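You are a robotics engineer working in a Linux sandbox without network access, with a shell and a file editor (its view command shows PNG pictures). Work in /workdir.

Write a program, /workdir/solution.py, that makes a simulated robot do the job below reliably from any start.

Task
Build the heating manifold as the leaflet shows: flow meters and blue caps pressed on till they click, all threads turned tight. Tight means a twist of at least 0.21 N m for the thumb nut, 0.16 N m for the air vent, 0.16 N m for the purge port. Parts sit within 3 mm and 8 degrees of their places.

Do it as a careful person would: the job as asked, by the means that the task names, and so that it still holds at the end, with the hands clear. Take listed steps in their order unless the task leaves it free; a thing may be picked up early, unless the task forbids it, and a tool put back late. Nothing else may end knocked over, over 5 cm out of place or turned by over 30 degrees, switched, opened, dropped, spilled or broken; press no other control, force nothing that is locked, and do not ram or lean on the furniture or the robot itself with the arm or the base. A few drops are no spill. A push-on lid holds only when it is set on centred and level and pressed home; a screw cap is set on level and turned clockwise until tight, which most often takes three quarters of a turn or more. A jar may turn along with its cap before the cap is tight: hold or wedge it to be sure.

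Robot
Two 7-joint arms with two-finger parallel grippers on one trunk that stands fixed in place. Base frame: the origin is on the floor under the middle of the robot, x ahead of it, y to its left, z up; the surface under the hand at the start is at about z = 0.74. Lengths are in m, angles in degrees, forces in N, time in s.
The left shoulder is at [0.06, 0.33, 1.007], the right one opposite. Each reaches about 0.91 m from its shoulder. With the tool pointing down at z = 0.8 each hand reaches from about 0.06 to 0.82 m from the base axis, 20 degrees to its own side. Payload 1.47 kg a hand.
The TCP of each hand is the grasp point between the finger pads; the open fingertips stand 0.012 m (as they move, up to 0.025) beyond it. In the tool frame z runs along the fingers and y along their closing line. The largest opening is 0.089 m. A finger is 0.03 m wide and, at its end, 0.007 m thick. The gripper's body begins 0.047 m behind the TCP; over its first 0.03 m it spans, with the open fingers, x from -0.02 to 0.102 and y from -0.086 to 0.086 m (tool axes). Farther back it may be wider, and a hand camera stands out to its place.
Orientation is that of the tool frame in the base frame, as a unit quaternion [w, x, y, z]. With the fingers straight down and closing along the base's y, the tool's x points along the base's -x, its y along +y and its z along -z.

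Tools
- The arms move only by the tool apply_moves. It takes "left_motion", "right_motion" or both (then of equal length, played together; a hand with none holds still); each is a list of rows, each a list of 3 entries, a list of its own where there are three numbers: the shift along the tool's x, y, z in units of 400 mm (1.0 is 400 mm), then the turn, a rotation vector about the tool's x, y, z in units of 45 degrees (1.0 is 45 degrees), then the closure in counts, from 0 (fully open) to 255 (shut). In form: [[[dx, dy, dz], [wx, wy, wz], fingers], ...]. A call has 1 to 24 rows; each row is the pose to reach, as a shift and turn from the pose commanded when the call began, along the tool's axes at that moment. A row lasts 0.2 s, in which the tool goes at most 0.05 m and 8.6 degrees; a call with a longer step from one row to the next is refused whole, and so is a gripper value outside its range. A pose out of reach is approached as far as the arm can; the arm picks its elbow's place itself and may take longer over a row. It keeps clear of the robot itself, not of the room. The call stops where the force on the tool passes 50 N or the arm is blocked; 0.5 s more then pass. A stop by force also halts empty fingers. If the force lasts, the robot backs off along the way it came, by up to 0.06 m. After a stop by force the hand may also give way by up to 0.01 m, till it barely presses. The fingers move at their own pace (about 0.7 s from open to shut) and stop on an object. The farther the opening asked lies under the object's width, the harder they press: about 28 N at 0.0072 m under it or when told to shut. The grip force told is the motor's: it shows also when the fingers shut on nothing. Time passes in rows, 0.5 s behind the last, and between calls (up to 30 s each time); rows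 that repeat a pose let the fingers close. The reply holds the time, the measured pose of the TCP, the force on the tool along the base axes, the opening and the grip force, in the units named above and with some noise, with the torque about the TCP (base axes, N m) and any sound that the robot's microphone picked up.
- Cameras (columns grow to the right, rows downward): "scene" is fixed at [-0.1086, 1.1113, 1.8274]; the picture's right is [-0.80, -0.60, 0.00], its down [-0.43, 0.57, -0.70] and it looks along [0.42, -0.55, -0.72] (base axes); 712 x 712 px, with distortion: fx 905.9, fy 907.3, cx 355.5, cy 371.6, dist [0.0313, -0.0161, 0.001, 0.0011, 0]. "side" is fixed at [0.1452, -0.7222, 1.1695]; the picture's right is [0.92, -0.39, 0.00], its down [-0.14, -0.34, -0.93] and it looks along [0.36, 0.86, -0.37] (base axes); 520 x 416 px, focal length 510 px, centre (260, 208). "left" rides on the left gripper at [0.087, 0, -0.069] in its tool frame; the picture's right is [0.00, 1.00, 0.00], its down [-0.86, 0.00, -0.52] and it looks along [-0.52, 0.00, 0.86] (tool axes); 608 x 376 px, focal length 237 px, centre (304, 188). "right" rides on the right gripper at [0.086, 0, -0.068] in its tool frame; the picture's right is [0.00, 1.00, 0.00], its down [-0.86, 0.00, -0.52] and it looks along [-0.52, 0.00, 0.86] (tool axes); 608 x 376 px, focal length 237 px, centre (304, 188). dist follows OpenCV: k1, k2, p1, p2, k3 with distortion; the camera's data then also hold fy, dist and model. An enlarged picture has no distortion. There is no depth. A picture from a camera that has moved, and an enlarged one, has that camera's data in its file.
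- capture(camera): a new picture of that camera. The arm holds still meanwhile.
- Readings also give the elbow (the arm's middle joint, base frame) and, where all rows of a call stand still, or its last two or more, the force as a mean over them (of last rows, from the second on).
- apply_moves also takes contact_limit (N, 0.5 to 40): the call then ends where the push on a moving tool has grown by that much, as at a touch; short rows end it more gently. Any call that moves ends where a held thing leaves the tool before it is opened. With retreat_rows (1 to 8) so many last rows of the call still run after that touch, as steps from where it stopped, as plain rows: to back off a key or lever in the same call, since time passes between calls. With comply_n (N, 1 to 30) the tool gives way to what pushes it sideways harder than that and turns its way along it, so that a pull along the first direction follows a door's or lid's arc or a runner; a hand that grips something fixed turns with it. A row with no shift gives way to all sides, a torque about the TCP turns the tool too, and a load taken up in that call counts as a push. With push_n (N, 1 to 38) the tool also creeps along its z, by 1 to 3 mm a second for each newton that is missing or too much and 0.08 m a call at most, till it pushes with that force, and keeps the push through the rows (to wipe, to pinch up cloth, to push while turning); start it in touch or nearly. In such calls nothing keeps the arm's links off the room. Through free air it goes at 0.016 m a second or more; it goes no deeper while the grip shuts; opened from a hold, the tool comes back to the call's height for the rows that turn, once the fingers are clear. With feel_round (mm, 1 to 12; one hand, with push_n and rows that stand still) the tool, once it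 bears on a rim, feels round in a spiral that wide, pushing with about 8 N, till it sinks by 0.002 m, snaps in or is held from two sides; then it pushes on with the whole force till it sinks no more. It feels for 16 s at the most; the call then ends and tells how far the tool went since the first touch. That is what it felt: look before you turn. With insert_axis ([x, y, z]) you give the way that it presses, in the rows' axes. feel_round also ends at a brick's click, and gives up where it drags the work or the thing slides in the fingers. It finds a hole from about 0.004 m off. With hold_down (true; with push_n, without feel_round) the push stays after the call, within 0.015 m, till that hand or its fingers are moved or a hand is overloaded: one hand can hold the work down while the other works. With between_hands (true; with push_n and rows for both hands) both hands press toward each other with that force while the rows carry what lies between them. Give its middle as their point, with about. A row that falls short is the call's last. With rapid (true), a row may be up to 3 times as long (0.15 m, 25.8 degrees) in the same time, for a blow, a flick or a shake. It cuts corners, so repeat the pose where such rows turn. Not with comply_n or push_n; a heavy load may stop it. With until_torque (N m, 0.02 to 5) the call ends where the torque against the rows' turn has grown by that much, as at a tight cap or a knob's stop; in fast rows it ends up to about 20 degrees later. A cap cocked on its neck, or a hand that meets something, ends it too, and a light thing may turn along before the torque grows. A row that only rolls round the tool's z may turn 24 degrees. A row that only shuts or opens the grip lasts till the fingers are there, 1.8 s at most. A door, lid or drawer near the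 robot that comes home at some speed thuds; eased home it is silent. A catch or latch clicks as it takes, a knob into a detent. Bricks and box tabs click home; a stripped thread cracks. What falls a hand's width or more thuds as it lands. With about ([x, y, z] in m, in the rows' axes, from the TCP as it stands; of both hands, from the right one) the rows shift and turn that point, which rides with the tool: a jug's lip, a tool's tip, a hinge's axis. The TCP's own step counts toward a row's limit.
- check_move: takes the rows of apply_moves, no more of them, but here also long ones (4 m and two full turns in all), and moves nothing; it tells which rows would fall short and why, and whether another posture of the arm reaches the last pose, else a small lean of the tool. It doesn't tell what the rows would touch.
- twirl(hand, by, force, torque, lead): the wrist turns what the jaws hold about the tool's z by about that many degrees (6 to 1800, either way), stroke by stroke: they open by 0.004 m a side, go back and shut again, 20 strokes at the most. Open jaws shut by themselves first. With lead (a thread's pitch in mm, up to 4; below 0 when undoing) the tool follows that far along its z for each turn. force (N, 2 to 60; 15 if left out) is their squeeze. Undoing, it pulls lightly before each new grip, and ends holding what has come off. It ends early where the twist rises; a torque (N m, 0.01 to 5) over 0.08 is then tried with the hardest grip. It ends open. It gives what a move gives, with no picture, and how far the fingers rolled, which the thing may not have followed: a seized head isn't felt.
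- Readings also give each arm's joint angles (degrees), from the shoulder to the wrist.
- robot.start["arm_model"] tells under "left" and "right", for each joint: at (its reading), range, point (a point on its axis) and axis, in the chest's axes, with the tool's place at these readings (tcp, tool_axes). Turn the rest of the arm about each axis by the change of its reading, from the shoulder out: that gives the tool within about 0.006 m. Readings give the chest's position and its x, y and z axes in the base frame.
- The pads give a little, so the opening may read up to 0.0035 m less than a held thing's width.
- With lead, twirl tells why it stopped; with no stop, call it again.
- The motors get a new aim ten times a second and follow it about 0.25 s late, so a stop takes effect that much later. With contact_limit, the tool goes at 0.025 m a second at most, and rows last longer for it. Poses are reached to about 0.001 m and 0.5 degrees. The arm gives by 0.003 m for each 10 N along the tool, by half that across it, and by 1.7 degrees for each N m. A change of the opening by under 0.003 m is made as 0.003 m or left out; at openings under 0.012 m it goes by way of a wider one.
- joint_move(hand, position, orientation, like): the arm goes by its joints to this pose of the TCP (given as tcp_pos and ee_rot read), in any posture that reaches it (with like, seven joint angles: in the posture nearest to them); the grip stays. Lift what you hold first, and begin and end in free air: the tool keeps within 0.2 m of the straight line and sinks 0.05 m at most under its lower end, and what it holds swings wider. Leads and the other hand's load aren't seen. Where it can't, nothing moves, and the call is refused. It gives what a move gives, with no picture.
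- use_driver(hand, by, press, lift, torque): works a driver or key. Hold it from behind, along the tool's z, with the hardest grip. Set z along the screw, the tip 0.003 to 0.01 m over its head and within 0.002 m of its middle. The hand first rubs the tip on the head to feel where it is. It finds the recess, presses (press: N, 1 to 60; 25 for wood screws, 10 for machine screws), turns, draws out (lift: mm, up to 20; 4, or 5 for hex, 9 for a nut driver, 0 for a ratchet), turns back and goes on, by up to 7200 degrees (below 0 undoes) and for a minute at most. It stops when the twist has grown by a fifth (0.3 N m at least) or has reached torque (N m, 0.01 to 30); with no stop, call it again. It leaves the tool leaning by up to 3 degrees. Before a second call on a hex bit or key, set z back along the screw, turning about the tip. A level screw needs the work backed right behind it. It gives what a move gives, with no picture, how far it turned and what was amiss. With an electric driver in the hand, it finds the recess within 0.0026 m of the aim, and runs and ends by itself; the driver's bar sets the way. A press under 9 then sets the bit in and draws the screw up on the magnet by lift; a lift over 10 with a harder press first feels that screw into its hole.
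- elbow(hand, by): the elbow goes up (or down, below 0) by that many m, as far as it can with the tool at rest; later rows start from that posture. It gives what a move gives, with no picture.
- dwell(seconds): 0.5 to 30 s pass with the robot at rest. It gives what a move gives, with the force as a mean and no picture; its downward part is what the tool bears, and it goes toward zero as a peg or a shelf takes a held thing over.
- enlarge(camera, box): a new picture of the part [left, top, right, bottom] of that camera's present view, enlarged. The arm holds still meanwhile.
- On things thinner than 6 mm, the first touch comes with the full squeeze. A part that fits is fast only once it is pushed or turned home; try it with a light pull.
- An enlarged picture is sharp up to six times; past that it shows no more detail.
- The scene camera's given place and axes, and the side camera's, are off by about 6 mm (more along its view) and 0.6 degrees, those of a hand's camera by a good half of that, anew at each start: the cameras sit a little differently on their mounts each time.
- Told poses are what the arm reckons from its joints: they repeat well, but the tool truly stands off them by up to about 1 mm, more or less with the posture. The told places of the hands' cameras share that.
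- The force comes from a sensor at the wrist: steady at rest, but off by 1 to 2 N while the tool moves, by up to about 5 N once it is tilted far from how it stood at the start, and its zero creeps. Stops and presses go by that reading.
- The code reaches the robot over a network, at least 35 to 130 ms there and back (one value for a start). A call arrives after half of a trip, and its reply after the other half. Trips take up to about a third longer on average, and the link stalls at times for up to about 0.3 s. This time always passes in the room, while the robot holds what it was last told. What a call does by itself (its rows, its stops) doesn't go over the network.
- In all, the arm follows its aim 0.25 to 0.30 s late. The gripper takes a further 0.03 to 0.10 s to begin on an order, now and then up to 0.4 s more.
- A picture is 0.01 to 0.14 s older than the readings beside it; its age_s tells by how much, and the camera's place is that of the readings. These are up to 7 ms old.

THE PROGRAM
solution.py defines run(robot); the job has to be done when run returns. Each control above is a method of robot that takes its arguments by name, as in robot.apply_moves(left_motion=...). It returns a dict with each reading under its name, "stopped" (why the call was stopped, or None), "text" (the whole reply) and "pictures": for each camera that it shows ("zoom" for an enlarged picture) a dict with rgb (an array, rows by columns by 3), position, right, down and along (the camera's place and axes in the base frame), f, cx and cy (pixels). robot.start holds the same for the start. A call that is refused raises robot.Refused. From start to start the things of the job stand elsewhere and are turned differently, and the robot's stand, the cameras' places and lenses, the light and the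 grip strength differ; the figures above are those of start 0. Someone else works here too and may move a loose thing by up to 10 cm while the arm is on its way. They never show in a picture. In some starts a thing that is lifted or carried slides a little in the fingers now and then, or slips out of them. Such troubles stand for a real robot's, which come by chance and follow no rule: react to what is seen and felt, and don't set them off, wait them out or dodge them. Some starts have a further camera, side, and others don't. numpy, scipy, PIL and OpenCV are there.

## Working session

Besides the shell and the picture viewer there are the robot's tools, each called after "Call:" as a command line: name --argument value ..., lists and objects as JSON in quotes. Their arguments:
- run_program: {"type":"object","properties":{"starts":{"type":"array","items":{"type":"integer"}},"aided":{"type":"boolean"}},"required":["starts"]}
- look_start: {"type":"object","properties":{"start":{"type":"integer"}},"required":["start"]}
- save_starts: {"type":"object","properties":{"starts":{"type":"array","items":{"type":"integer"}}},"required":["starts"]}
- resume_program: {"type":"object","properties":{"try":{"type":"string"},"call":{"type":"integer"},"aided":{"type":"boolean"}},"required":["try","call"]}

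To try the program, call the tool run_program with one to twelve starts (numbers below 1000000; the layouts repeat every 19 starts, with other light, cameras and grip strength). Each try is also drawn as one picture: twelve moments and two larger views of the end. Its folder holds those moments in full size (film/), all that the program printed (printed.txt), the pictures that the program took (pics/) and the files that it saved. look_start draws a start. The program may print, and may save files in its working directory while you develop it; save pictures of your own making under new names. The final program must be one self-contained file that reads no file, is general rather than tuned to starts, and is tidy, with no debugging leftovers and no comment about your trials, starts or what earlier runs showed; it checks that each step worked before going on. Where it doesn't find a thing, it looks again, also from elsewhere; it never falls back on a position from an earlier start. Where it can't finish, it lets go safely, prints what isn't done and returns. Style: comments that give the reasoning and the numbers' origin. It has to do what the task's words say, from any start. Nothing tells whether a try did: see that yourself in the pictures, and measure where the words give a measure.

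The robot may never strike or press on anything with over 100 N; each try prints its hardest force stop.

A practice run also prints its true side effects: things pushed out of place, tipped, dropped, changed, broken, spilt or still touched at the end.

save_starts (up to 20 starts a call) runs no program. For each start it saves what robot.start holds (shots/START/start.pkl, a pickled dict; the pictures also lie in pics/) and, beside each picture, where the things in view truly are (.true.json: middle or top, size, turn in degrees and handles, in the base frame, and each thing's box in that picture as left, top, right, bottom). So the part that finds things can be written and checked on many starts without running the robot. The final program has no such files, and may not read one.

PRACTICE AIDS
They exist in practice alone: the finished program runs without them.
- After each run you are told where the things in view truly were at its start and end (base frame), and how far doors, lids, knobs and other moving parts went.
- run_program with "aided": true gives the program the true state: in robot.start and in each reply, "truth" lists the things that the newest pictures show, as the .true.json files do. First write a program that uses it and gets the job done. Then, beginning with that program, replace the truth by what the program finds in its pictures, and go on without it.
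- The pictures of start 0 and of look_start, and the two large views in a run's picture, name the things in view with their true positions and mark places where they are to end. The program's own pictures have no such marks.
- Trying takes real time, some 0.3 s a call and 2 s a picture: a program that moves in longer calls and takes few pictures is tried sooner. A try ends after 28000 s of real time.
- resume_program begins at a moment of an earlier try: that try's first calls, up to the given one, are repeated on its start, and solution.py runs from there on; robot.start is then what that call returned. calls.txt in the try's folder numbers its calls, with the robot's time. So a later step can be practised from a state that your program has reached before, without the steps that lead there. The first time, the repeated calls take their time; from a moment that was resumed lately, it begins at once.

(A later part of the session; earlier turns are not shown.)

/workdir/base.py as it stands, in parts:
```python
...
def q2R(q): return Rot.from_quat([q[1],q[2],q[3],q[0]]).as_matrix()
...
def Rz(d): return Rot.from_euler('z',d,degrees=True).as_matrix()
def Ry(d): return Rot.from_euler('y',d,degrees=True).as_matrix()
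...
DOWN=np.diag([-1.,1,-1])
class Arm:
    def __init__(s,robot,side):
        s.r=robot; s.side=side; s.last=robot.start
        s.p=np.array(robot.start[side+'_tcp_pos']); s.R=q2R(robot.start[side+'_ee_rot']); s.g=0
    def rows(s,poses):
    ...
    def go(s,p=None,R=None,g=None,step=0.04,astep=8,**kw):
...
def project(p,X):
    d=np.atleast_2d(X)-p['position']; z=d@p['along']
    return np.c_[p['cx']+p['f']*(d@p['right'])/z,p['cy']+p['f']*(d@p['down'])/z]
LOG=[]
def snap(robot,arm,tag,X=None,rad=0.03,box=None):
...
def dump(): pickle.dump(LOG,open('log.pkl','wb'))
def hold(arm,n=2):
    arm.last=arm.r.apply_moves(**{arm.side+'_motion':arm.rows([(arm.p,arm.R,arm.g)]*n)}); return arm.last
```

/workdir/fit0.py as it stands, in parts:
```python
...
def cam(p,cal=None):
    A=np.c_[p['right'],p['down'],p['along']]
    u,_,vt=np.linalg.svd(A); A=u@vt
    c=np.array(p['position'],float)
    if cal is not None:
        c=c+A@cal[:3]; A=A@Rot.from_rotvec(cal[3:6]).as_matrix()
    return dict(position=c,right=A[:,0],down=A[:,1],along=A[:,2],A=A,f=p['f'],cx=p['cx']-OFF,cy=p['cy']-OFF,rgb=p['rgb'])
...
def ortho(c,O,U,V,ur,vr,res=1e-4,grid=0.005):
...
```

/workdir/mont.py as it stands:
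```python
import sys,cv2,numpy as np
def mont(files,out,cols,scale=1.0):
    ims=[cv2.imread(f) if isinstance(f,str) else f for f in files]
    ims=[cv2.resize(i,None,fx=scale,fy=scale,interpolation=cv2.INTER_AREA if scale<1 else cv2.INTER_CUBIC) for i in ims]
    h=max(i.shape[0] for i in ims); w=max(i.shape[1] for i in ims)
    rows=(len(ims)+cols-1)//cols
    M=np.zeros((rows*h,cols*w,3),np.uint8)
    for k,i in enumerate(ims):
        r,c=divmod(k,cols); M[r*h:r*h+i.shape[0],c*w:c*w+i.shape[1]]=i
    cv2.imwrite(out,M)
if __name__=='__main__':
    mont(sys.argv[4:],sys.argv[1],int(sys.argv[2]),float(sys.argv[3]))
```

View /workdir/v/a.png

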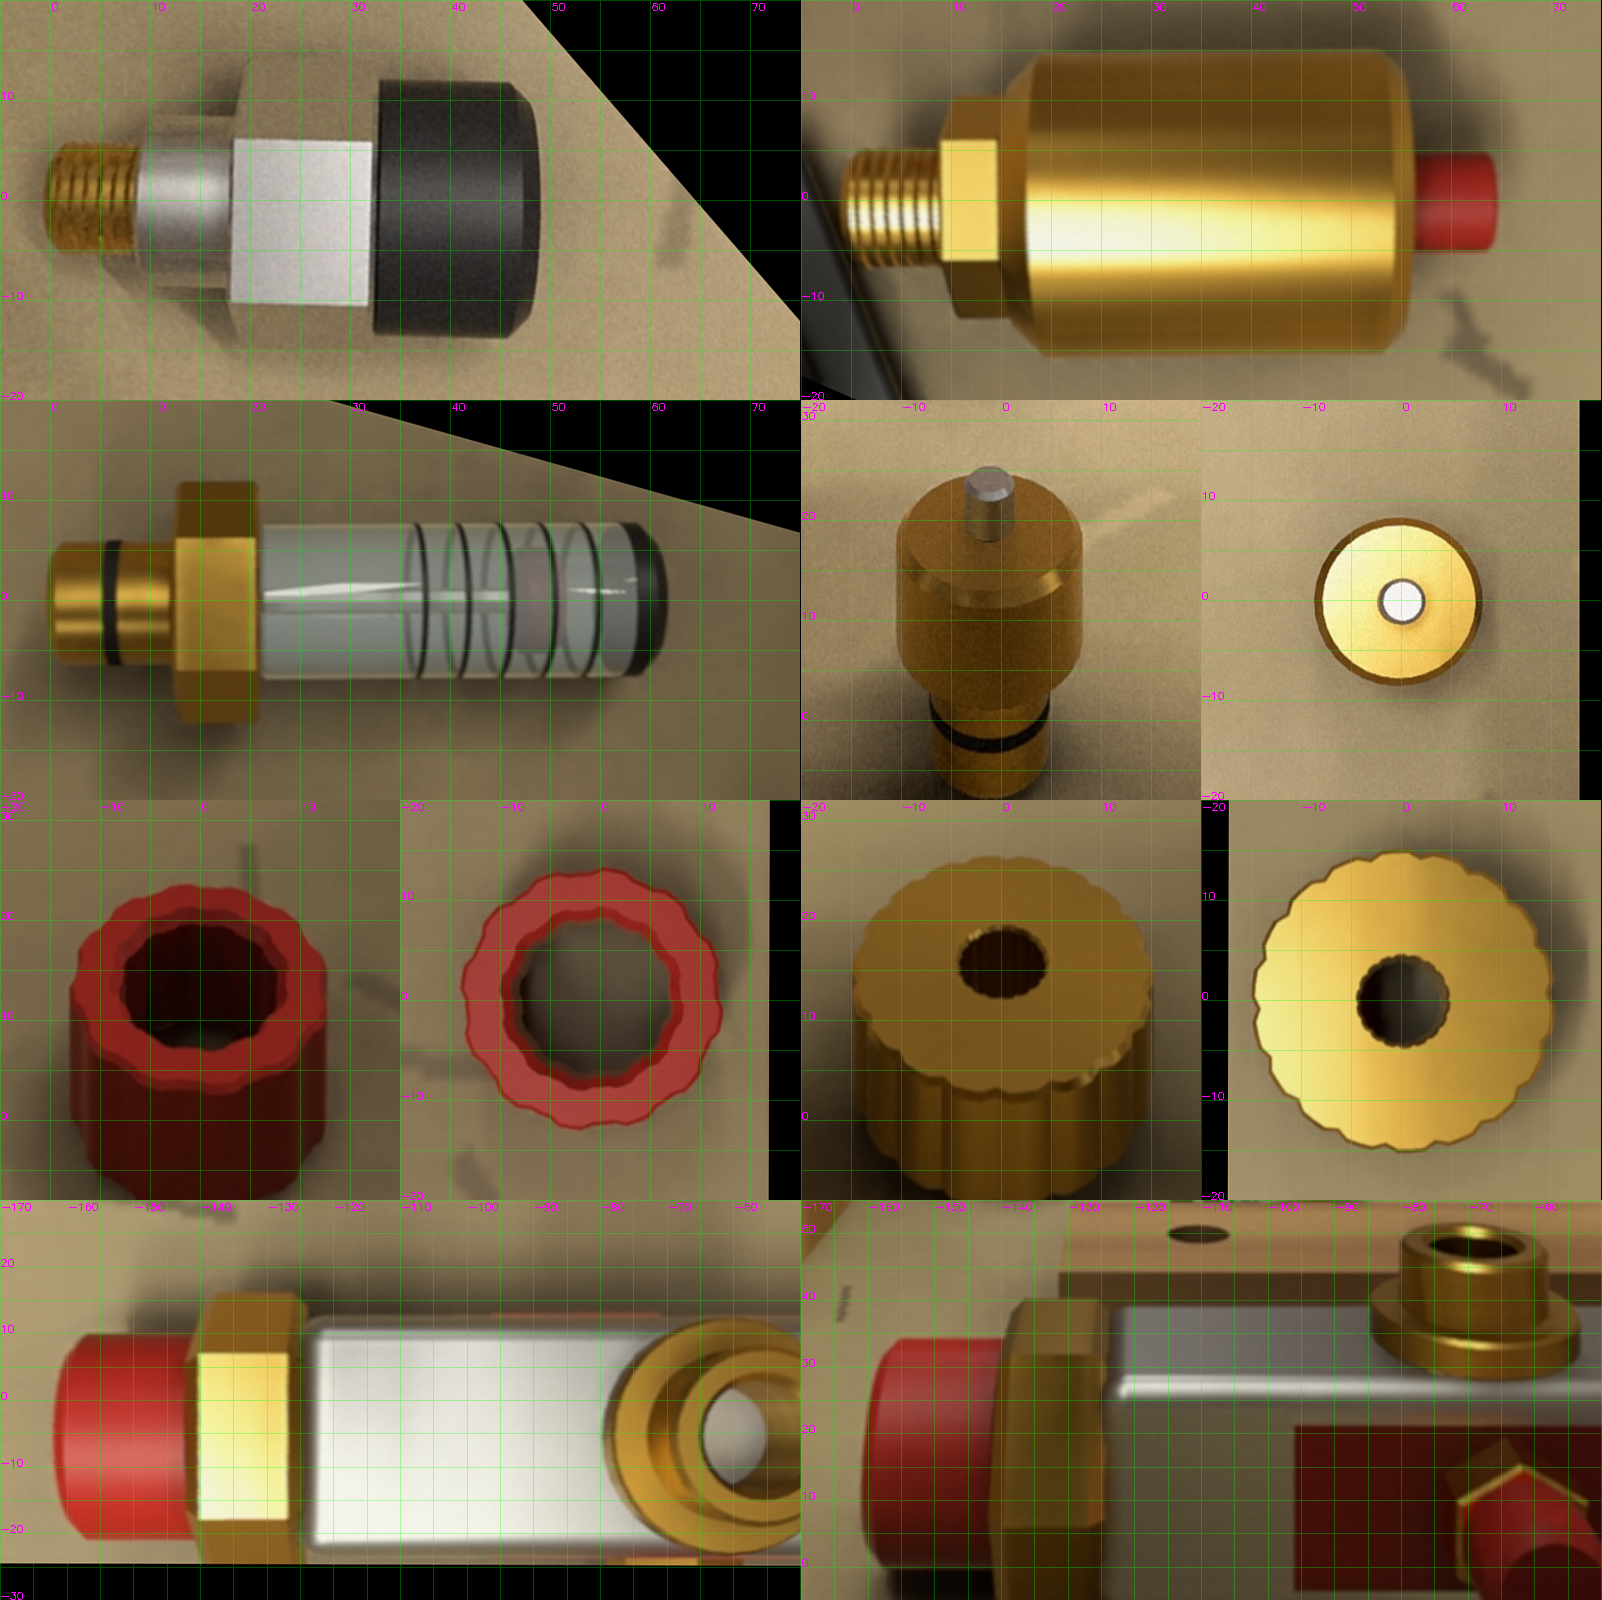

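```bash
cd /workdir; cat >> fit0.py <<'E'
def lathe(prof,n=32,phase=0):
    a=np.arange(n)*2*np.pi/n+phase
    return np.vstack([np.c_[r*np.cos(a),r*np.sin(a),np.full(n,z)] for r,z in prof])/1000
def box(x0,x1,y0,y1,z0,z1): return np.array([[x,y,z] for x in(x0,x1) for y in(y0,y1) for z in(z0,z1)])/1000
def planes(V):
    e=ConvexHull(V,qhull_options='QJ').equations
    return e[np.unique(np.round(e*[1,1,1,100],2),axis=0,return_index=True)[1]]
def first_hit(Vs,Ps,o,D):
    T=np.full((len(Ps),len(D)),np.inf)
    for k,E in enumerate(Ps):
        num=-(E[:,:3]@o+E[:,3]); den=D@E[:,:3].T
        with np.errstate(all='ignore'): t=num/den
        t0=np.where(den<0,t,-np.inf).max(1); t1=np.where(den>0,t,np.inf).min(1)
        T[k]=np.where((t0<t1)&(t0>0),t0,np.inf)
    return T
def outline(sol,c,gap=5):
    """sol: list of (V world, mat). returns solid index,i,j,lam,normal"""
    Ps=[planes(V) for V,m in sol]; out=[]
    H,W=c['rgb'].shape[:2]
    for k,(V,m) in enumerate(sol):
        if m=='mask' or ((V-c['position'])@c['along']).min()<0.02: continue
        uv=project(c,V); h=cv2.convexHull(uv.astype(np.float32),returnPoints=False)[:,0]; h2=np.roll(h,-1)
        e=uv[h2]-uv[h]; l=np.linalg.norm(e,axis=1); cs=np.r_[0,np.cumsum(l)]
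        s=np.arange(gap/2,cs[-1],gap); q=np.searchsorted(cs,s)-1; lam=(s-cs[q])/l[q]
        n=np.c_[e[:,1],-e[:,0]]/(l[:,None]+1e-9)
        if (n*(uv[h]-uv.mean(0))).sum()<0: n=-n
        out.append(np.c_[np.full(len(s),k),h[q],h2[q],lam,n[q]])
    if not out: return np.zeros((0,6))
    o=np.vstack(out); X=pts(sol,o); uv=project(c,X)
    ok=(uv[:,0]>6)&(uv[:,0]<W-6)&(uv[:,1]>6)&(uv[:,1]<H-6); o,X,uv=o[ok],X[ok],uv[ok]
    if not len(o): return o
    ray=lambda u:np.c_[(u[:,0]-c['cx'])/c['f'],(u[:,1]-c['cy'])/c['f'],np.ones(len(u))]@c['A'].T
    mats=np.array([m for V,m in sol]+['none'])
    def seen(u):
        T=first_hit(None,Ps,c['position'],ray(u)); return np.where(np.isfinite(T.min(0)),T.argmin(0),-1),T.min(0)
    ki,ti=seen(uv-o[:,4:]*1.0); ko,to=seen(uv+o[:,4:]*2.0); z=(X-c['position'])@c['along']
    ok=(ki==o[:,0])&(to>z-0.0007)&(mats[ki]!=mats[ko])&(mats[ko]!='mask')
    return o[ok]
def pts(sol,o):
    off=np.r_[0,np.cumsum([len(V) for V,m in sol])]; A=np.vstack([V for V,m in sol]); b=off[o[:,0].astype(int)]
    return A[b+o[:,1].astype(int)]*(1-o[:,3:4])+A[b+o[:,2].astype(int)]*o[:,3:4]
def edges(c,uv,n,w):
    im=c.setdefault('blur',None)
    if im is None: im=c['blur']=cv2.GaussianBlur(c['rgb'].astype(np.float32),(0,0),0.9)
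    d=np.arange(-w-2,w+2.01,0.5); S=(uv[:,None]+d[None,:,None]*n[:,None]).astype(np.float32)
    P=cv2.remap(im,S[...,0],S[...,1],cv2.INTER_CUBIC,borderMode=cv2.BORDER_REPLICATE)
    G=(P[:,2:]-P[:,:-2]); d=d[1:-1]; Pm=P[:,1:-1]+10; u=Pm/np.linalg.norm(Pm,axis=2,keepdims=True)
    al=(G*u).sum(2); g=np.sqrt(al**2+6*np.maximum((G**2).sum(2)-al**2,0))
    pk=(g[:,1:-1]>=g[:,:-2])&(g[:,1:-1]>g[:,2:])
    with np.errstate(all='ignore'): sub=np.where(pk,0.25*(g[:,:-2]-g[:,2:])/(g[:,:-2]-2*g[:,1:-1]+g[:,2:]),0)
    s=np.where(pk,g[:,1:-1],0); return d[1:-1]+sub,s**2/(s**2+10**2)
def fit(x,views,scene,camf,sig=(2,1,0.5,0.3),prior=None,verbose=False):
    """scene(x,k)->solids, camf(x,k)->cam; x scaled to ~mm; sig in mm"""
    x=np.array(x,float); x0=x.copy()
    for sg in sig:
        D=[]
        for k in views:
            c=camf(x,k); sol=scene(x,k); o=outline(sol,c)
            if len(o)<5: continue
            X=pts(sol,o); uv=project(c,X); px=c['f']/((X-c['position'])@c['along'])/1000
            sp=np.maximum(sg*px,0.7); d,s=edges(c,uv,o[:,4:],np.ceil(2.5*sp.max()))
            J=np.zeros((len(o),len(x)))
            for i in range(len(x)):
                y=x.copy(); y[i]+=0.01; J[:,i]=((project(camf(y,k),pts(scene(y,k),o))-uv)*o[:,4:]).sum(1)/0.01
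            D.append((J,d,s,sp,px))
        dx=np.zeros(len(x)); pr=np.full(len(x),1e-2) if prior is None else np.array(prior,float)
        for it in range(12):
            Hh=np.diag(pr); b=pr*(x0-x); rr=[]
            for J,d,s,sp,px in D:
                w=s*np.exp(-0.5*((d-(J@dx)[:,None])/sp[:,None])**2); W=w.sum(1); t=(w*d).sum(1)/(W+1e-9); cf=W/(W+0.15)/np.maximum(0.3*px,0.7)**2
                Hh+=J.T@(J*cf[:,None]); b+=J.T@(cf*t); rr.append(np.c_[(t-J@dx)/px,W/(W+0.15)])
            dx=np.linalg.solve(Hh,b)
        x+=dx; rr=np.vstack(rr)
        if verbose: print(sg,len(rr),'rms',np.sqrt((rr[:,0]**2*rr[:,1]).sum()/rr[:,1].sum()).round(3),'sup',rr[:,1].mean().round(2))
    return x
def overlay(sol,c):
    im=np.ascontiguousarray(c['rgb'][:,:,::-1]); o=outline(sol,c,4)
    if len(o):
        for u in project(c,pts(sol,o)): cv2.circle(im,(int(u[0]*16),int(u[1]*16)),8,(0,255,0),-1,cv2.LINE_AA,4)
    return im
def place(sol,R,t): return [(V@R.T+t,m) for V,m in sol]
def fingermask(l,side):
    r=l['read']; R=q2R(r[side+'_ee_rot']); p=np.array(r[side+'_tcp_pos']); o=r[side+'_opening']*500
    return place([(box(-19,19,o-4,o+14,-50,17),'mask'),(box(-19,19,-o-14,-o+4,-50,17),'mask'),(box(-25,25,o,o+40,-50,-15),'mask'),(box(-25,25,-o-40,-o,-50,-15),'mask')],R,p)
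E
cat > t3.py <<'E'
from fit0 import *
from mont import mont
L=[l for l in pickle.load(open('runs/004_start0/log.pkl','rb')) if l['tag'] in('plate','rail')]
L5=pickle.load(open('runs/005_start0/log.pkl','rb'))
L+= [L5[i] for i in (6,7,8,12,13,14)]
names='cx cy cz rx ry rz f px py pyaw dz th ry_ rw rh c0 c1 c2 c3 cw ch sr nx ny rgx rgy ix iy'.split()
x=np.array([-.85,1,-1.6,-1.65,-.94,-.52,0, 452.5,273,0,-1, 3,125,10,13, 21,27,63,69,10,33,4, 606,140,492.5,655,421,87])
def scene(x,k):
    p=dict(zip(names,x)); l=L[k]; Z=.74+p['dz']/1000
    if l['tag']=='nut': return place([(lathe([(14.7,0),(14.7,14)]),'brass'),(lathe([(4.6,13.9),(4.6,14.05)]),'hole')],np.eye(3),[p['nx']/1e3,p['ny']/1e3,Z])
    if l['tag']=='ring': return place([(lathe([(12.7,0),(12.7,12)]),'red')],np.eye(3),[p['rgx']/1e3,p['rgy']/1e3,Z])
    if l['tag']=='insert': return place([(lathe([(2.4,23),(2.4,28)]),'steel'),(lathe([(9.4,12),(9.4,22)]),'brass')],np.eye(3),[p['ix']/1e3,p['iy']/1e3,Z])
    if l['tag']=='strap': return [(box(0,1,0,1,0,1),'mask')]
    S=[(box(-75,75,-150,150,0,p['th']),'plate')]
    for y in(-p['ry_'],p['ry_']):
        S.append((box(-70,70,y-p['rw'],y+p['rw'],p['th'],p['rh']),'mask'))
        S.append((lathe([(p['sr'],13),(p['sr'],73)])+[0,y/1000,0],'steel'))
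        for sg,m in((-1,'red'),(1,'blue')):
            S.append((box(sg*p['c0'],sg*p['c1'],y-p['cw'],y+p['cw'],p['rh'],p['ch']),m)); S.append((box(sg*p['c2'],sg*p['c3'],y-p['cw'],y+p['cw'],p['rh'],p['ch']),m))
    return place(S,Rz(p['pyaw']/3),[p['px']/1e3,p['py']/1e3,Z])+fingermask(l,'left')
C={}
def camf(x,k):
    c=cam(L[k]['pic'],np.r_[x[:3]/1000,np.radians(x[3:6]/10)]); c['f']*=1+x[6]/1000
    if k not in C: C[k]=cv2.GaussianBlur(c['rgb'].astype(np.float32),(0,0),0.9)
    c['blur']=C[k]; return c
x=fit(x,range(len(L)),scene,camf,sig=(2,1.5,1,0.7,0.5),verbose=True)
print({n:round(float(v),2) for n,v in zip(names,x)})
mont([overlay(scene(x,k),camf(x,k)) for k in(1,7,8,13,22,30,31,33,34)],'v/a.png',3,0.9)
E
time python3 t3.py
```

```text
2 6932 rms 0.518 sup 0.87
1.5 6620 rms 0.421 sup 0.87
1 6967 rms 0.404 sup 0.85
0.7 6981 rms 0.382 sup 0.83
0.5 6986 rms 0.365 sup 0.8
{'cx': -0.67, 'cy': 0.77, 'cz': -0.12, 'rx': -1.95, 'ry': -1.48, 'rz': 0.61, 'f': 4.47, 'px': 451.95, 'py': 272.93, 'pyaw': -1.83, 'dz': -0.67, 'th': 5.2, 'ry_': 122.49, 'rw': 10.0, 'rh': 13.0, 'c0': 18.75, 'c1': 24.59, 'c2': 59.79, 'c3': 65.8, 'cw': 8.95, 'ch': 33.22, 'sr': 3.75, 'nx': 606.16, 'ny': 139.95, 'rgx': 492.14, 'rgy': 654.47, 'ix': 419.93, 'iy': 86.68}
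real	0m5.215s
user	0m4.803s
sys	0m0.300s
```

View /workdir/v/a.png

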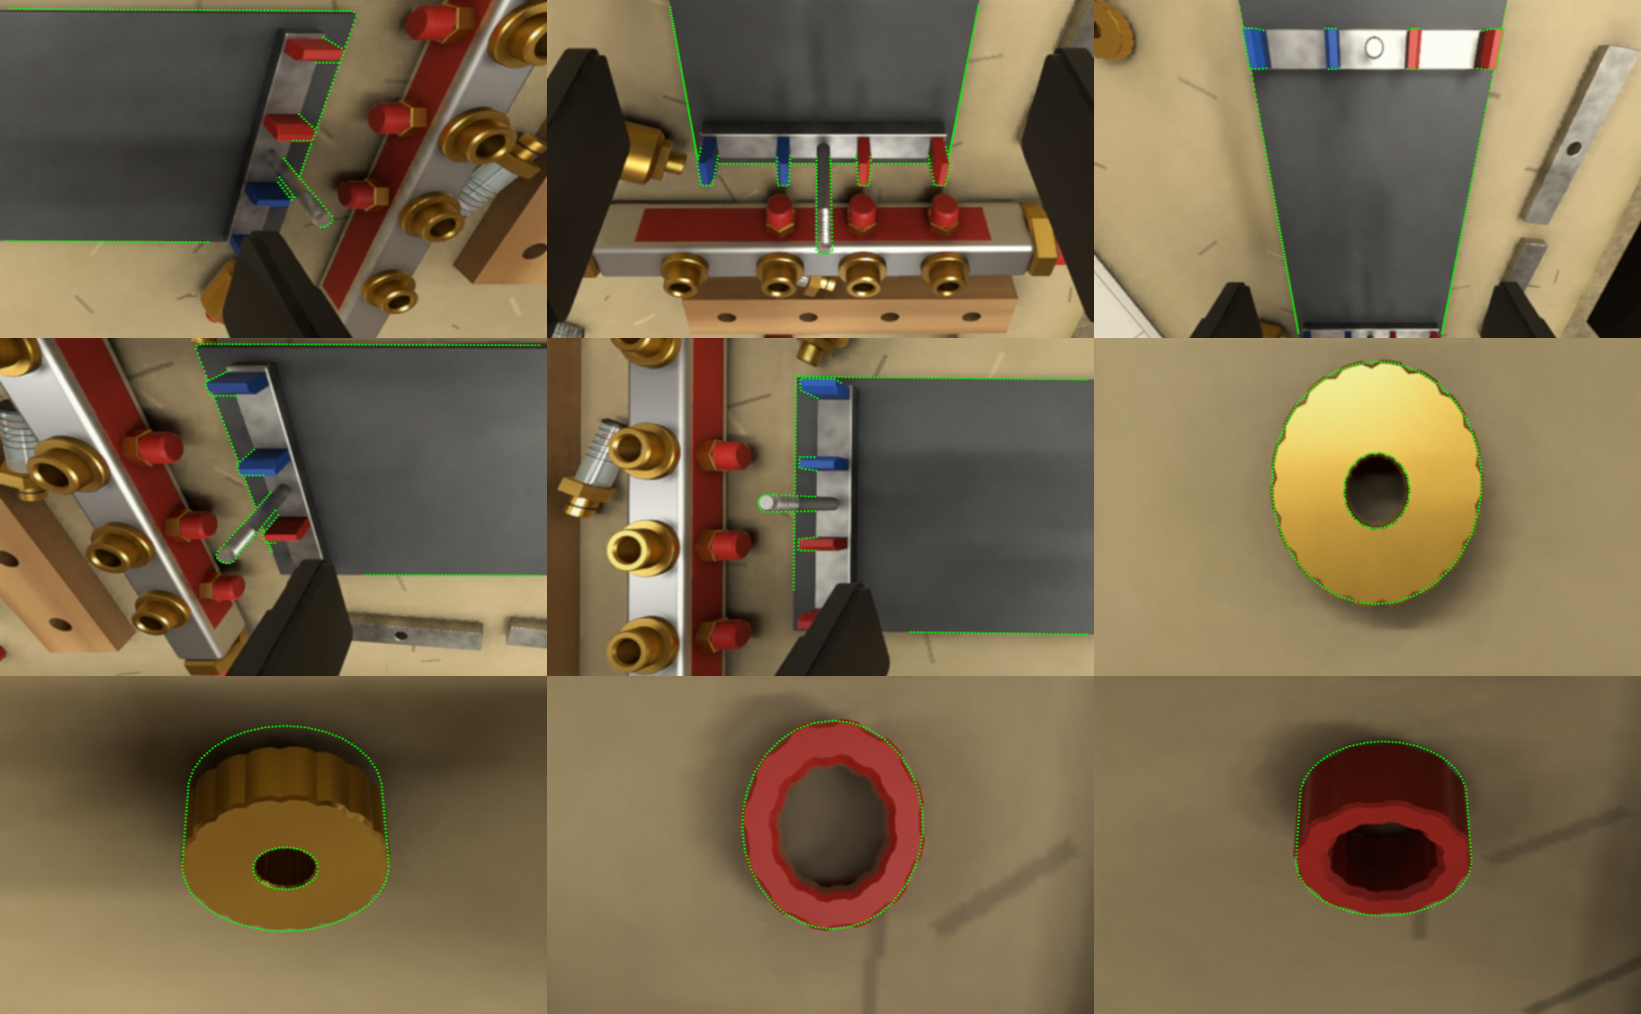

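```bash
cd /workdir; python3 - <<'E'
s=open('t3.py').read()
s=s.replace("lathe([(14.7,0),(14.7,14)])","lathe([(14.7,4),(14.7,14)])")
s=s.replace("ix iy'.split()","ix iy ppx ppy'.split()").replace("421,87])","421,87,0,0]+[0]*45); N=len(names); pose=[k//3 for k in range(30)]+[10,11,12,13,14,14]\nprior=np.r_[np.full(N,1e-2),np.full(45,100)]\nimport sys\nfor n in sys.argv[1:]: prior[names.index(n)]=1e8\nx[names.index('f')]=0;x[names.index('dz')]=0;x[names.index('th')]=4;x[12]=122.5;x[15:19]=18.7,24.6,59.8,65.8")
s=s.replace("c['f']*=1+x[6]/1000","z=c['f']/237.3; c['f']*=1+x[6]/1000; c['cx']+=z*x[N-2]*.3; c['cy']+=z*x[N-1]*.3; c['position']=c['position']+x[N+3*pose[k]:N+3*pose[k]+3]/1000")
s=s.replace("verbose=True)","verbose=True,prior=prior); print(x[N:].reshape(-1,3).T.round(2)); np.save('x3.npy',x)")
open('t3.py','w').write(s)
E
time python3 t3.py f ppx ppy dz| tail -5;  python3 t3.py | tail -5
```

```text
0.5 6975 rms 0.304 sup 0.82
[[-0.24  0.33  0.01  0.02  0.29 -0.21  0.33  0.18 -0.12 -0.58 -0.03  0.03  0.    0.04 -0.04]
 [-0.03  0.09 -0.06  0.08  0.03 -0.23  0.2   0.12 -0.17 -0.04 -0.09  0.09  0.    0.15 -0.15]
 [ 0.47  0.15  0.18 -0.14  0.22  0.    0.22 -0.11 -0.55 -1.03  0.12  0.22  0.07  0.15  0.16]]
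{'cx': -0.54, 'cy': 1.03, 'cz': -0.2, 'rx': -1.91, 'ry': -1.89, 'rz': 1.57, 'f': 0.0, 'px': 451.93, 'py': 272.97, 'pyaw': -2.14, 'dz': -0.0, 'th': 5.57, 'ry_': 122.72, 'rw': 10.0, 'rh': 13.0, 'c0': 18.79, 'c1': 24.58, 'c2': 59.98, 'c3': 65.97, 'cw': 8.98, 'ch': 33.19, 'sr': 3.7, 'nx': 606.12, 'ny': 140.03, 'rgx': 492.2, 'rgy': 654.4, 'ix': 419.77, 'iy': 86.84, 'ppx': 0.0, 'ppy': -0.0}
0.5 6970 rms 0.307 sup 0.82
[[-0.32  0.37 -0.04 -0.06  0.57 -0.27  0.35  0.09 -0.18 -0.52  0.05 -0.05  0.   -0.03  0.03]
 [-0.09  0.15 -0.03  0.17  0.08 -0.32  0.15  0.12 -0.15 -0.07 -0.11  0.11  0.    0.17 -0.17]
 [ 0.52  0.04  0.19 -0.17  0.26 -0.09  0.22 -0.01 -0.44 -0.93  0.05  0.12  0.06  0.1   0.07]]
{'cx': -0.52, 'cy': 0.49, 'cz': -1.26, 'rx': -2.27, 'ry': -1.38, 'rz': 1.74, 'f': 5.92, 'px': 451.91, 'py': 272.96, 'pyaw': -2.2, 'dz': -0.14, 'th': 5.38, 'ry_': 122.93, 'rw': 10.0, 'rh': 13.0, 'c0': 18.85, 'c1': 24.61, 'c2': 60.14, 'c3': 66.09, 'cw': 8.99, 'ch': 32.84, 'sr': 3.69, 'nx': 605.71, 'ny': 140.02, 'rgx': 492.62, 'rgy': 654.41, 'ix': 419.43, 'iy': 86.86, 'ppx': 0.92, 'ppy': -0.97}
real	0m8.384s
user	0m8.936s
sys	0m0.286s
```

```bash
cd /workdir; cat base.py > solution.py; cat >> solution.py <<'E'
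def run(robot):
    L=Arm(robot,'left'); A=Arm(robot,'right')
    S=robot.start['pictures']['side']
    P=S['position']+0.62*S['along']
    yaw0=np.degrees(np.arctan2(S['along'][1],S['along'][0]))
    def zoom(tag,X,h):
        u=project(S,X)[0]; p=robot.enlarge(camera='side',box=[int(u[0]-h*1.25),int(u[1]-h),int(u[0]+h*1.25),int(u[1]+h)])['pictures']['zoom']
        LOG.append(dict(tag=tag,pic=p,read={k:v for k,v in A.last.items() if k not in('pictures','text')},cmd=(A.p,A.R)))
    T=Rz(yaw0)@Ry(21)@Rz(-yaw0)
    for yaw in (yaw0,yaw0-90):
        for g in (0,170):
            A.go(P,T@Rz(yaw)@DOWN,g); r=hold(A,4); print(r['right_tcp_pos'],r['right_joint angles'],r['right_opening'])
            zoom('all',P-A.R[:,2]*0.09,125); zoom('fing',P-A.R[:,2]*0.02,45)
    L.go([0.5,0.62,0.87],Rz(90)@DOWN)
    for g in (0,60,120,180,230):
        L.go(g=g); r=hold(L,4); print(g,r['left_opening'])
        w=int(r['left_opening']*1150)
        snap(robot,L,'fingz',box=[304-w-60,205,304-w+60,300]);snap(robot,L,'fingz',box=[304+w-60,205,304+w+60,300])
    dump()
E
```

```text
(no output)
```

Call:
run_program --starts '[0]'

```text
start 0: the program ran to its end; ended at 31 s after 37 calls; force stops 0; side effects: none; picture: runs/006_start0/film.png
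truly, at the start (base frame, m): back plate middle [0.452, 0.273, 0.777], turned -90.0 degrees; supply bar middle [0.451, 0.473, 0.764], turned 0.0 degrees; return bar middle [0.49, 0.0, 0.764], turned -1.0 degrees; clamp strap middle [0.322, 0.348, 0.745], turned -7.0 degrees; clamp strap middle [0.312, 0.21, 0.745], turned -9.0 degrees; lock ring middle [0.297, 0.681, 0.746], turned 53.0 degrees; valve insert middle [0.298, -0.233, 0.754], turned 32.0 degrees; lock ring middle [0.33, 0.738, 0.746], turned 57.0 degrees; valve insert middle [0.317, 0.072, 0.754], turned 54.0 degrees; lock ring middle [0.491, 0.655, 0.746], turned -175.0 degrees; valve insert middle [0.421, 0.087, 0.754], turned 44.0 degrees; thumb nut middle [0.607, 0.14, 0.747], turned 133.0 degrees; thumb nut middle [0.673, -0.105, 0.747], turned 84.0 degrees; flow meter middle [0.672, 0.62, 0.749], turned 134.0 degrees; valve cap middle [0.464, -0.289, 0.756], turned 177.0 degrees; flow meter middle [0.369, 0.663, 0.749], turned -164.0 degrees
truly, at the end (base frame, m): back plate middle [0.452, 0.273, 0.777], turned -90.0 degrees; supply bar middle [0.451, 0.473, 0.764], turned 0.0 degrees; return bar middle [0.49, 0.0, 0.764], turned -1.0 degrees; clamp strap middle [0.322, 0.348, 0.745], turned -7.0 degrees; clamp strap middle [0.312, 0.21, 0.745], turned -9.0 degrees; lock ring middle [0.297, 0.681, 0.746], turned 53.0 degrees; valve insert middle [0.298, -0.233, 0.754], turned 32.0 degrees; lock ring middle [0.33, 0.738, 0.746], turned 57.0 degrees; valve insert middle [0.317, 0.072, 0.754], turned 54.0 degrees; lock ring middle [0.491, 0.655, 0.746], turned -175.0 degrees; valve insert middle [0.421, 0.087, 0.754], turned 44.0 degrees; thumb nut middle [0.607, 0.14, 0.747], turned 133.0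 degrees; thumb nut middle [0.673, -0.105, 0.747], turned 84.0 degrees; flow meter middle [0.672, 0.62, 0.749], turned 134.0 degrees; valve cap middle [0.464, -0.289, 0.756], turned 177.0 degrees; flow meter middle [0.369, 0.663, 0.749], turned -164.0 degrees
[0.3699, -0.1911, 0.9422] [122.3, -51.2, -70.9, 126.0, -46.5, 101.6, -175.5] 0.0889
[0.3699, -0.1911, 0.9422] [122.3, -51.2, -70.9, 126.0, -46.5, 101.6, -175.5] 0.03
[0.3697, -0.1913, 0.9423] [110.3, -30.9, -68.3, 128.1, -34.3, 88.6, -98.3] 0.0889
[0.3698, -0.1913, 0.9423] [110.3, -30.9, -68.3, 128.1, -34.3, 88.6, -98.3] 0.0296
0 0.0889
60 0.068
120 0.0467
180 0.0258
230 0.008
```

```bash
cd /workdir; cat > t2.py <<'E'
from fit0 import *
from mont import mont
L=[l for l in pickle.load(open('runs/006_start0/log.pkl','rb'))]
ims=[]
def br(im): return (255*(im/255.)**0.55).astype(np.uint8)
for i,ax in((0,1),(2,1),(6,0)):
    l=L[i]; p,R=l['cmd']; ims.append(br(ortho(cam(l['pic']),p,R[:,ax],-R[:,2],(-0.115,0.115),(-0.03,0.23),4e-4,0.01)))
mont(ims,'v/a.png',3); a=cv2.imread('v/a.png'); ims=[]
for i,ax in((1,1),(3,1),(7,0)):
    l=L[i]; p,R=l['cmd']; ims.append(br(ortho(cam(l['pic']),p,R[:,ax],-R[:,2],(-0.069,0.069),(-0.035,0.07),2.4e-4,0.005)))
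mont(ims,'v/b.png',3); b=cv2.imread('v/b.png')
mont([br(L[i]['pic']['rgb'][:,:,::-1]) for i in (8,12,16)],'v/b.png',3,0.945); c=cv2.imread('v/b.png')
w=min(a.shape[1],b.shape[1],c.shape[1]); cv2.imwrite('v/a.png',np.vstack([a[:,:w],b[:,:w],c[:,:w]]))
E
python3 t2.py
```

```text
(no output)
```

View /workdir/v/a.png

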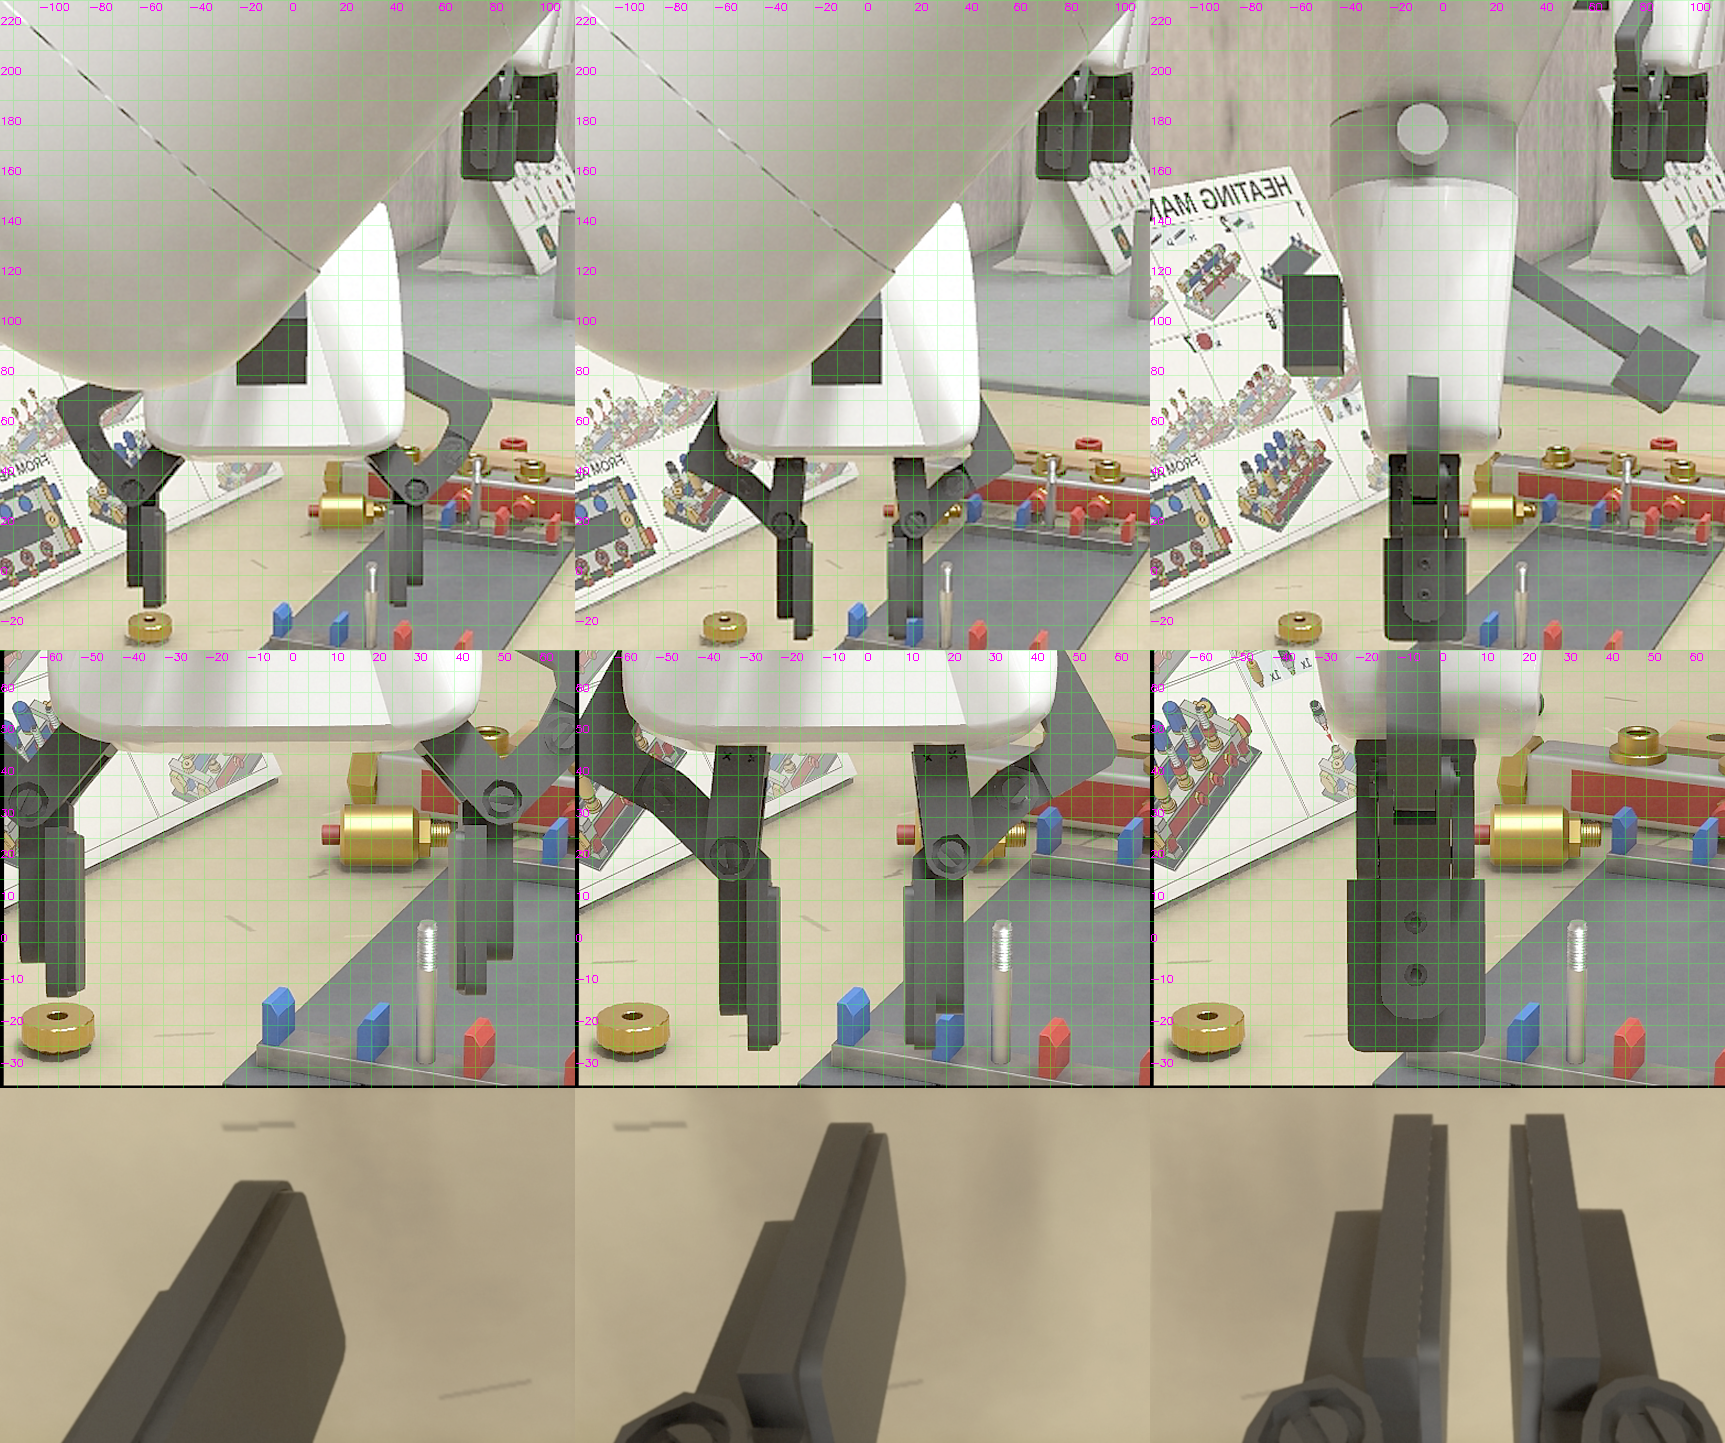

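```bash
cd /workdir
cat > t4.py <<'E'
from fit0 import *
from mont import mont
L=[l for l in pickle.load(open('runs/004_start0/log.pkl','rb')) if l['tag'] in('fingz',)][:4]
L+=pickle.load(open('runs/006_start0/log.pkl','rb'))[8:]
names='cx cy cz rx ry rz f tip pw pe pr pt fw fr ft ribw ribe ribt plen oo'.split()
x=np.array([-.5,1,-.2,-1.9,-1.9,1.5,0, 12,15,1,3,2,16,3,7,8,8,13,38,0.])
def rbox(w,y0,y1,z0,z1,r):
    a=np.linspace(0,np.pi/2,5); q=np.c_[w-r+r*np.cos(a),r*np.sin(a)]
    P=[(s*u,y,z) for u,v in q for s in(1,-1) for y in(y0,y1) for z in(z1-r+v,z0+r-v)]
    return np.array(P)/1000
def scene(x,k):
    p=dict(zip(names,x)); r=L[k]['read']; o=r['left_opening']*500+p['oo']; t=p['tip']+np.sqrt(55**2-(o-8.98)**2)-42.04
    S=[]
    for s in(1,-1):
        S+=[(rbox(p['pw'],s*o,s*(o+p['pt']),t-p['pe']-p['plen'],t-p['pe'],p['pr']),'k'),(rbox(p['fw'],s*(o+p['pt']),s*(o+p['ft']),t-40,t,p['fr']),'k'),
            (rbox(p['ribw'],s*(o+6),s*(o+p['ribt']),t-50,t-p['ribe'],p['ribw']-0.01),'k'),(box(-17,17,s*(o+2),s*(o+50),t-80,t-37),'mask')]
    return S
C={}
def camf(x,k):
    p=dict(L[k]['pic']); a=np.radians(31.13); p.update(position=[.0866,0,-.0695],right=[0,1,0],down=[-np.cos(a),0,-np.sin(a)],along=[-np.sin(a),0,np.cos(a)])
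    c=cam(p,np.r_[x[:3]/1000,np.radians(x[3:6]/10)]); c['f']*=1+x[6]/1000
    if k not in C: C[k]=cv2.GaussianBlur(c['rgb'].astype(np.float32),(0,0),0.9)
    c['blur']=C[k]; return c
if __name__=='__main__':
  prior=np.full(len(x),1e-2)
  import sys
  for n in sys.argv[1:]: prior[names.index(n)]=1e8
  x=fit(x,range(len(L)),scene,camf,sig=(1.5,1,0.7,0.5,0.3,0.2),verbose=True,prior=prior)
  print({n:round(float(v),2) for n,v in zip(names,x)})
  mont([overlay(scene(x,k),camf(x,k)) for k in(0,2,4,7,8,12)],'v/a.png',3,0.9)
E
python3 t4.py f tip oo plen;python3 t4.py tip plen oo| tail -2; python3 - <<'E'
import pickle,numpy as np
from base import *
# told camera in told tool frame
M=[]
for f in ('runs/004_start0/log.pkl','runs/005_start0/log.pkl'):
  for l in pickle.load(open('/workdir/'+f,'rb'))[7:]:
    r=l['read'];R=q2R(r['left_ee_rot']);p=l['pic']
    M.append(np.r_[R.T@(p['position']-r['left_tcp_pos']),R.T@p['along'],R.T@p['right']])
print(np.mean(M,0).round(5),np.std(M,0).round(5),np.degrees(np.arcsin(np.mean(M,0)[3])))
E
```

```text
1.5 2636 rms 0.251 sup 0.87
1 2614 rms 0.157 sup 0.87
0.7 2600 rms 0.113 sup 0.86
0.5 2587 rms 0.097 sup 0.86
0.3 2579 rms 0.086 sup 0.85
0.2 2591 rms 0.083 sup 0.85
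{'cx': -0.72, 'cy': 1.6, 'cz': 1.14, 'rx': -2.95, 'ry': -1.54, 'rz': 1.29, 'f': 0.0, 'tip': 12.0, 'pw': 14.89, 'pe': 1.59, 'pr': 4.07, 'pt': 2.13, 'fw': 15.39, 'fr': 4.18, 'ft': 6.96, 'ribw': 7.37, 'ribe': 7.39, 'ribt': 13.93, 'plen': 38.0, 'oo': 0.0}
0.2 2586 rms 0.08 sup 0.85
{'cx': -0.73, 'cy': 1.72, 'cz': -0.75, 'rx': -1.47, 'ry': -1.49, 'rz': 1.29, 'f': 16.63, 'tip': 12.0, 'pw': 14.8, 'pe': 1.43, 'pr': 3.77, 'pt': 2.1, 'fw': 15.62, 'fr': 4.23, 'ft': 6.95, 'ribw': 7.62, 'ribe': 7.26, 'ribt': 13.91, 'plen': 38.0, 'oo': 0.0}
[ 8.68000e-02 -1.80000e-04 -6.95100e-02 -5.17520e-01 -3.40000e-04
  8.55680e-01 -1.79000e-03  1.00001e+00 -6.60000e-04] [2.7e-04 3.1e-04 1.7e-04 9.1e-04 9.4e-04 5.6e-04 9.7e-04 2.0e-05 9.5e-04] -31.166136862113273
```

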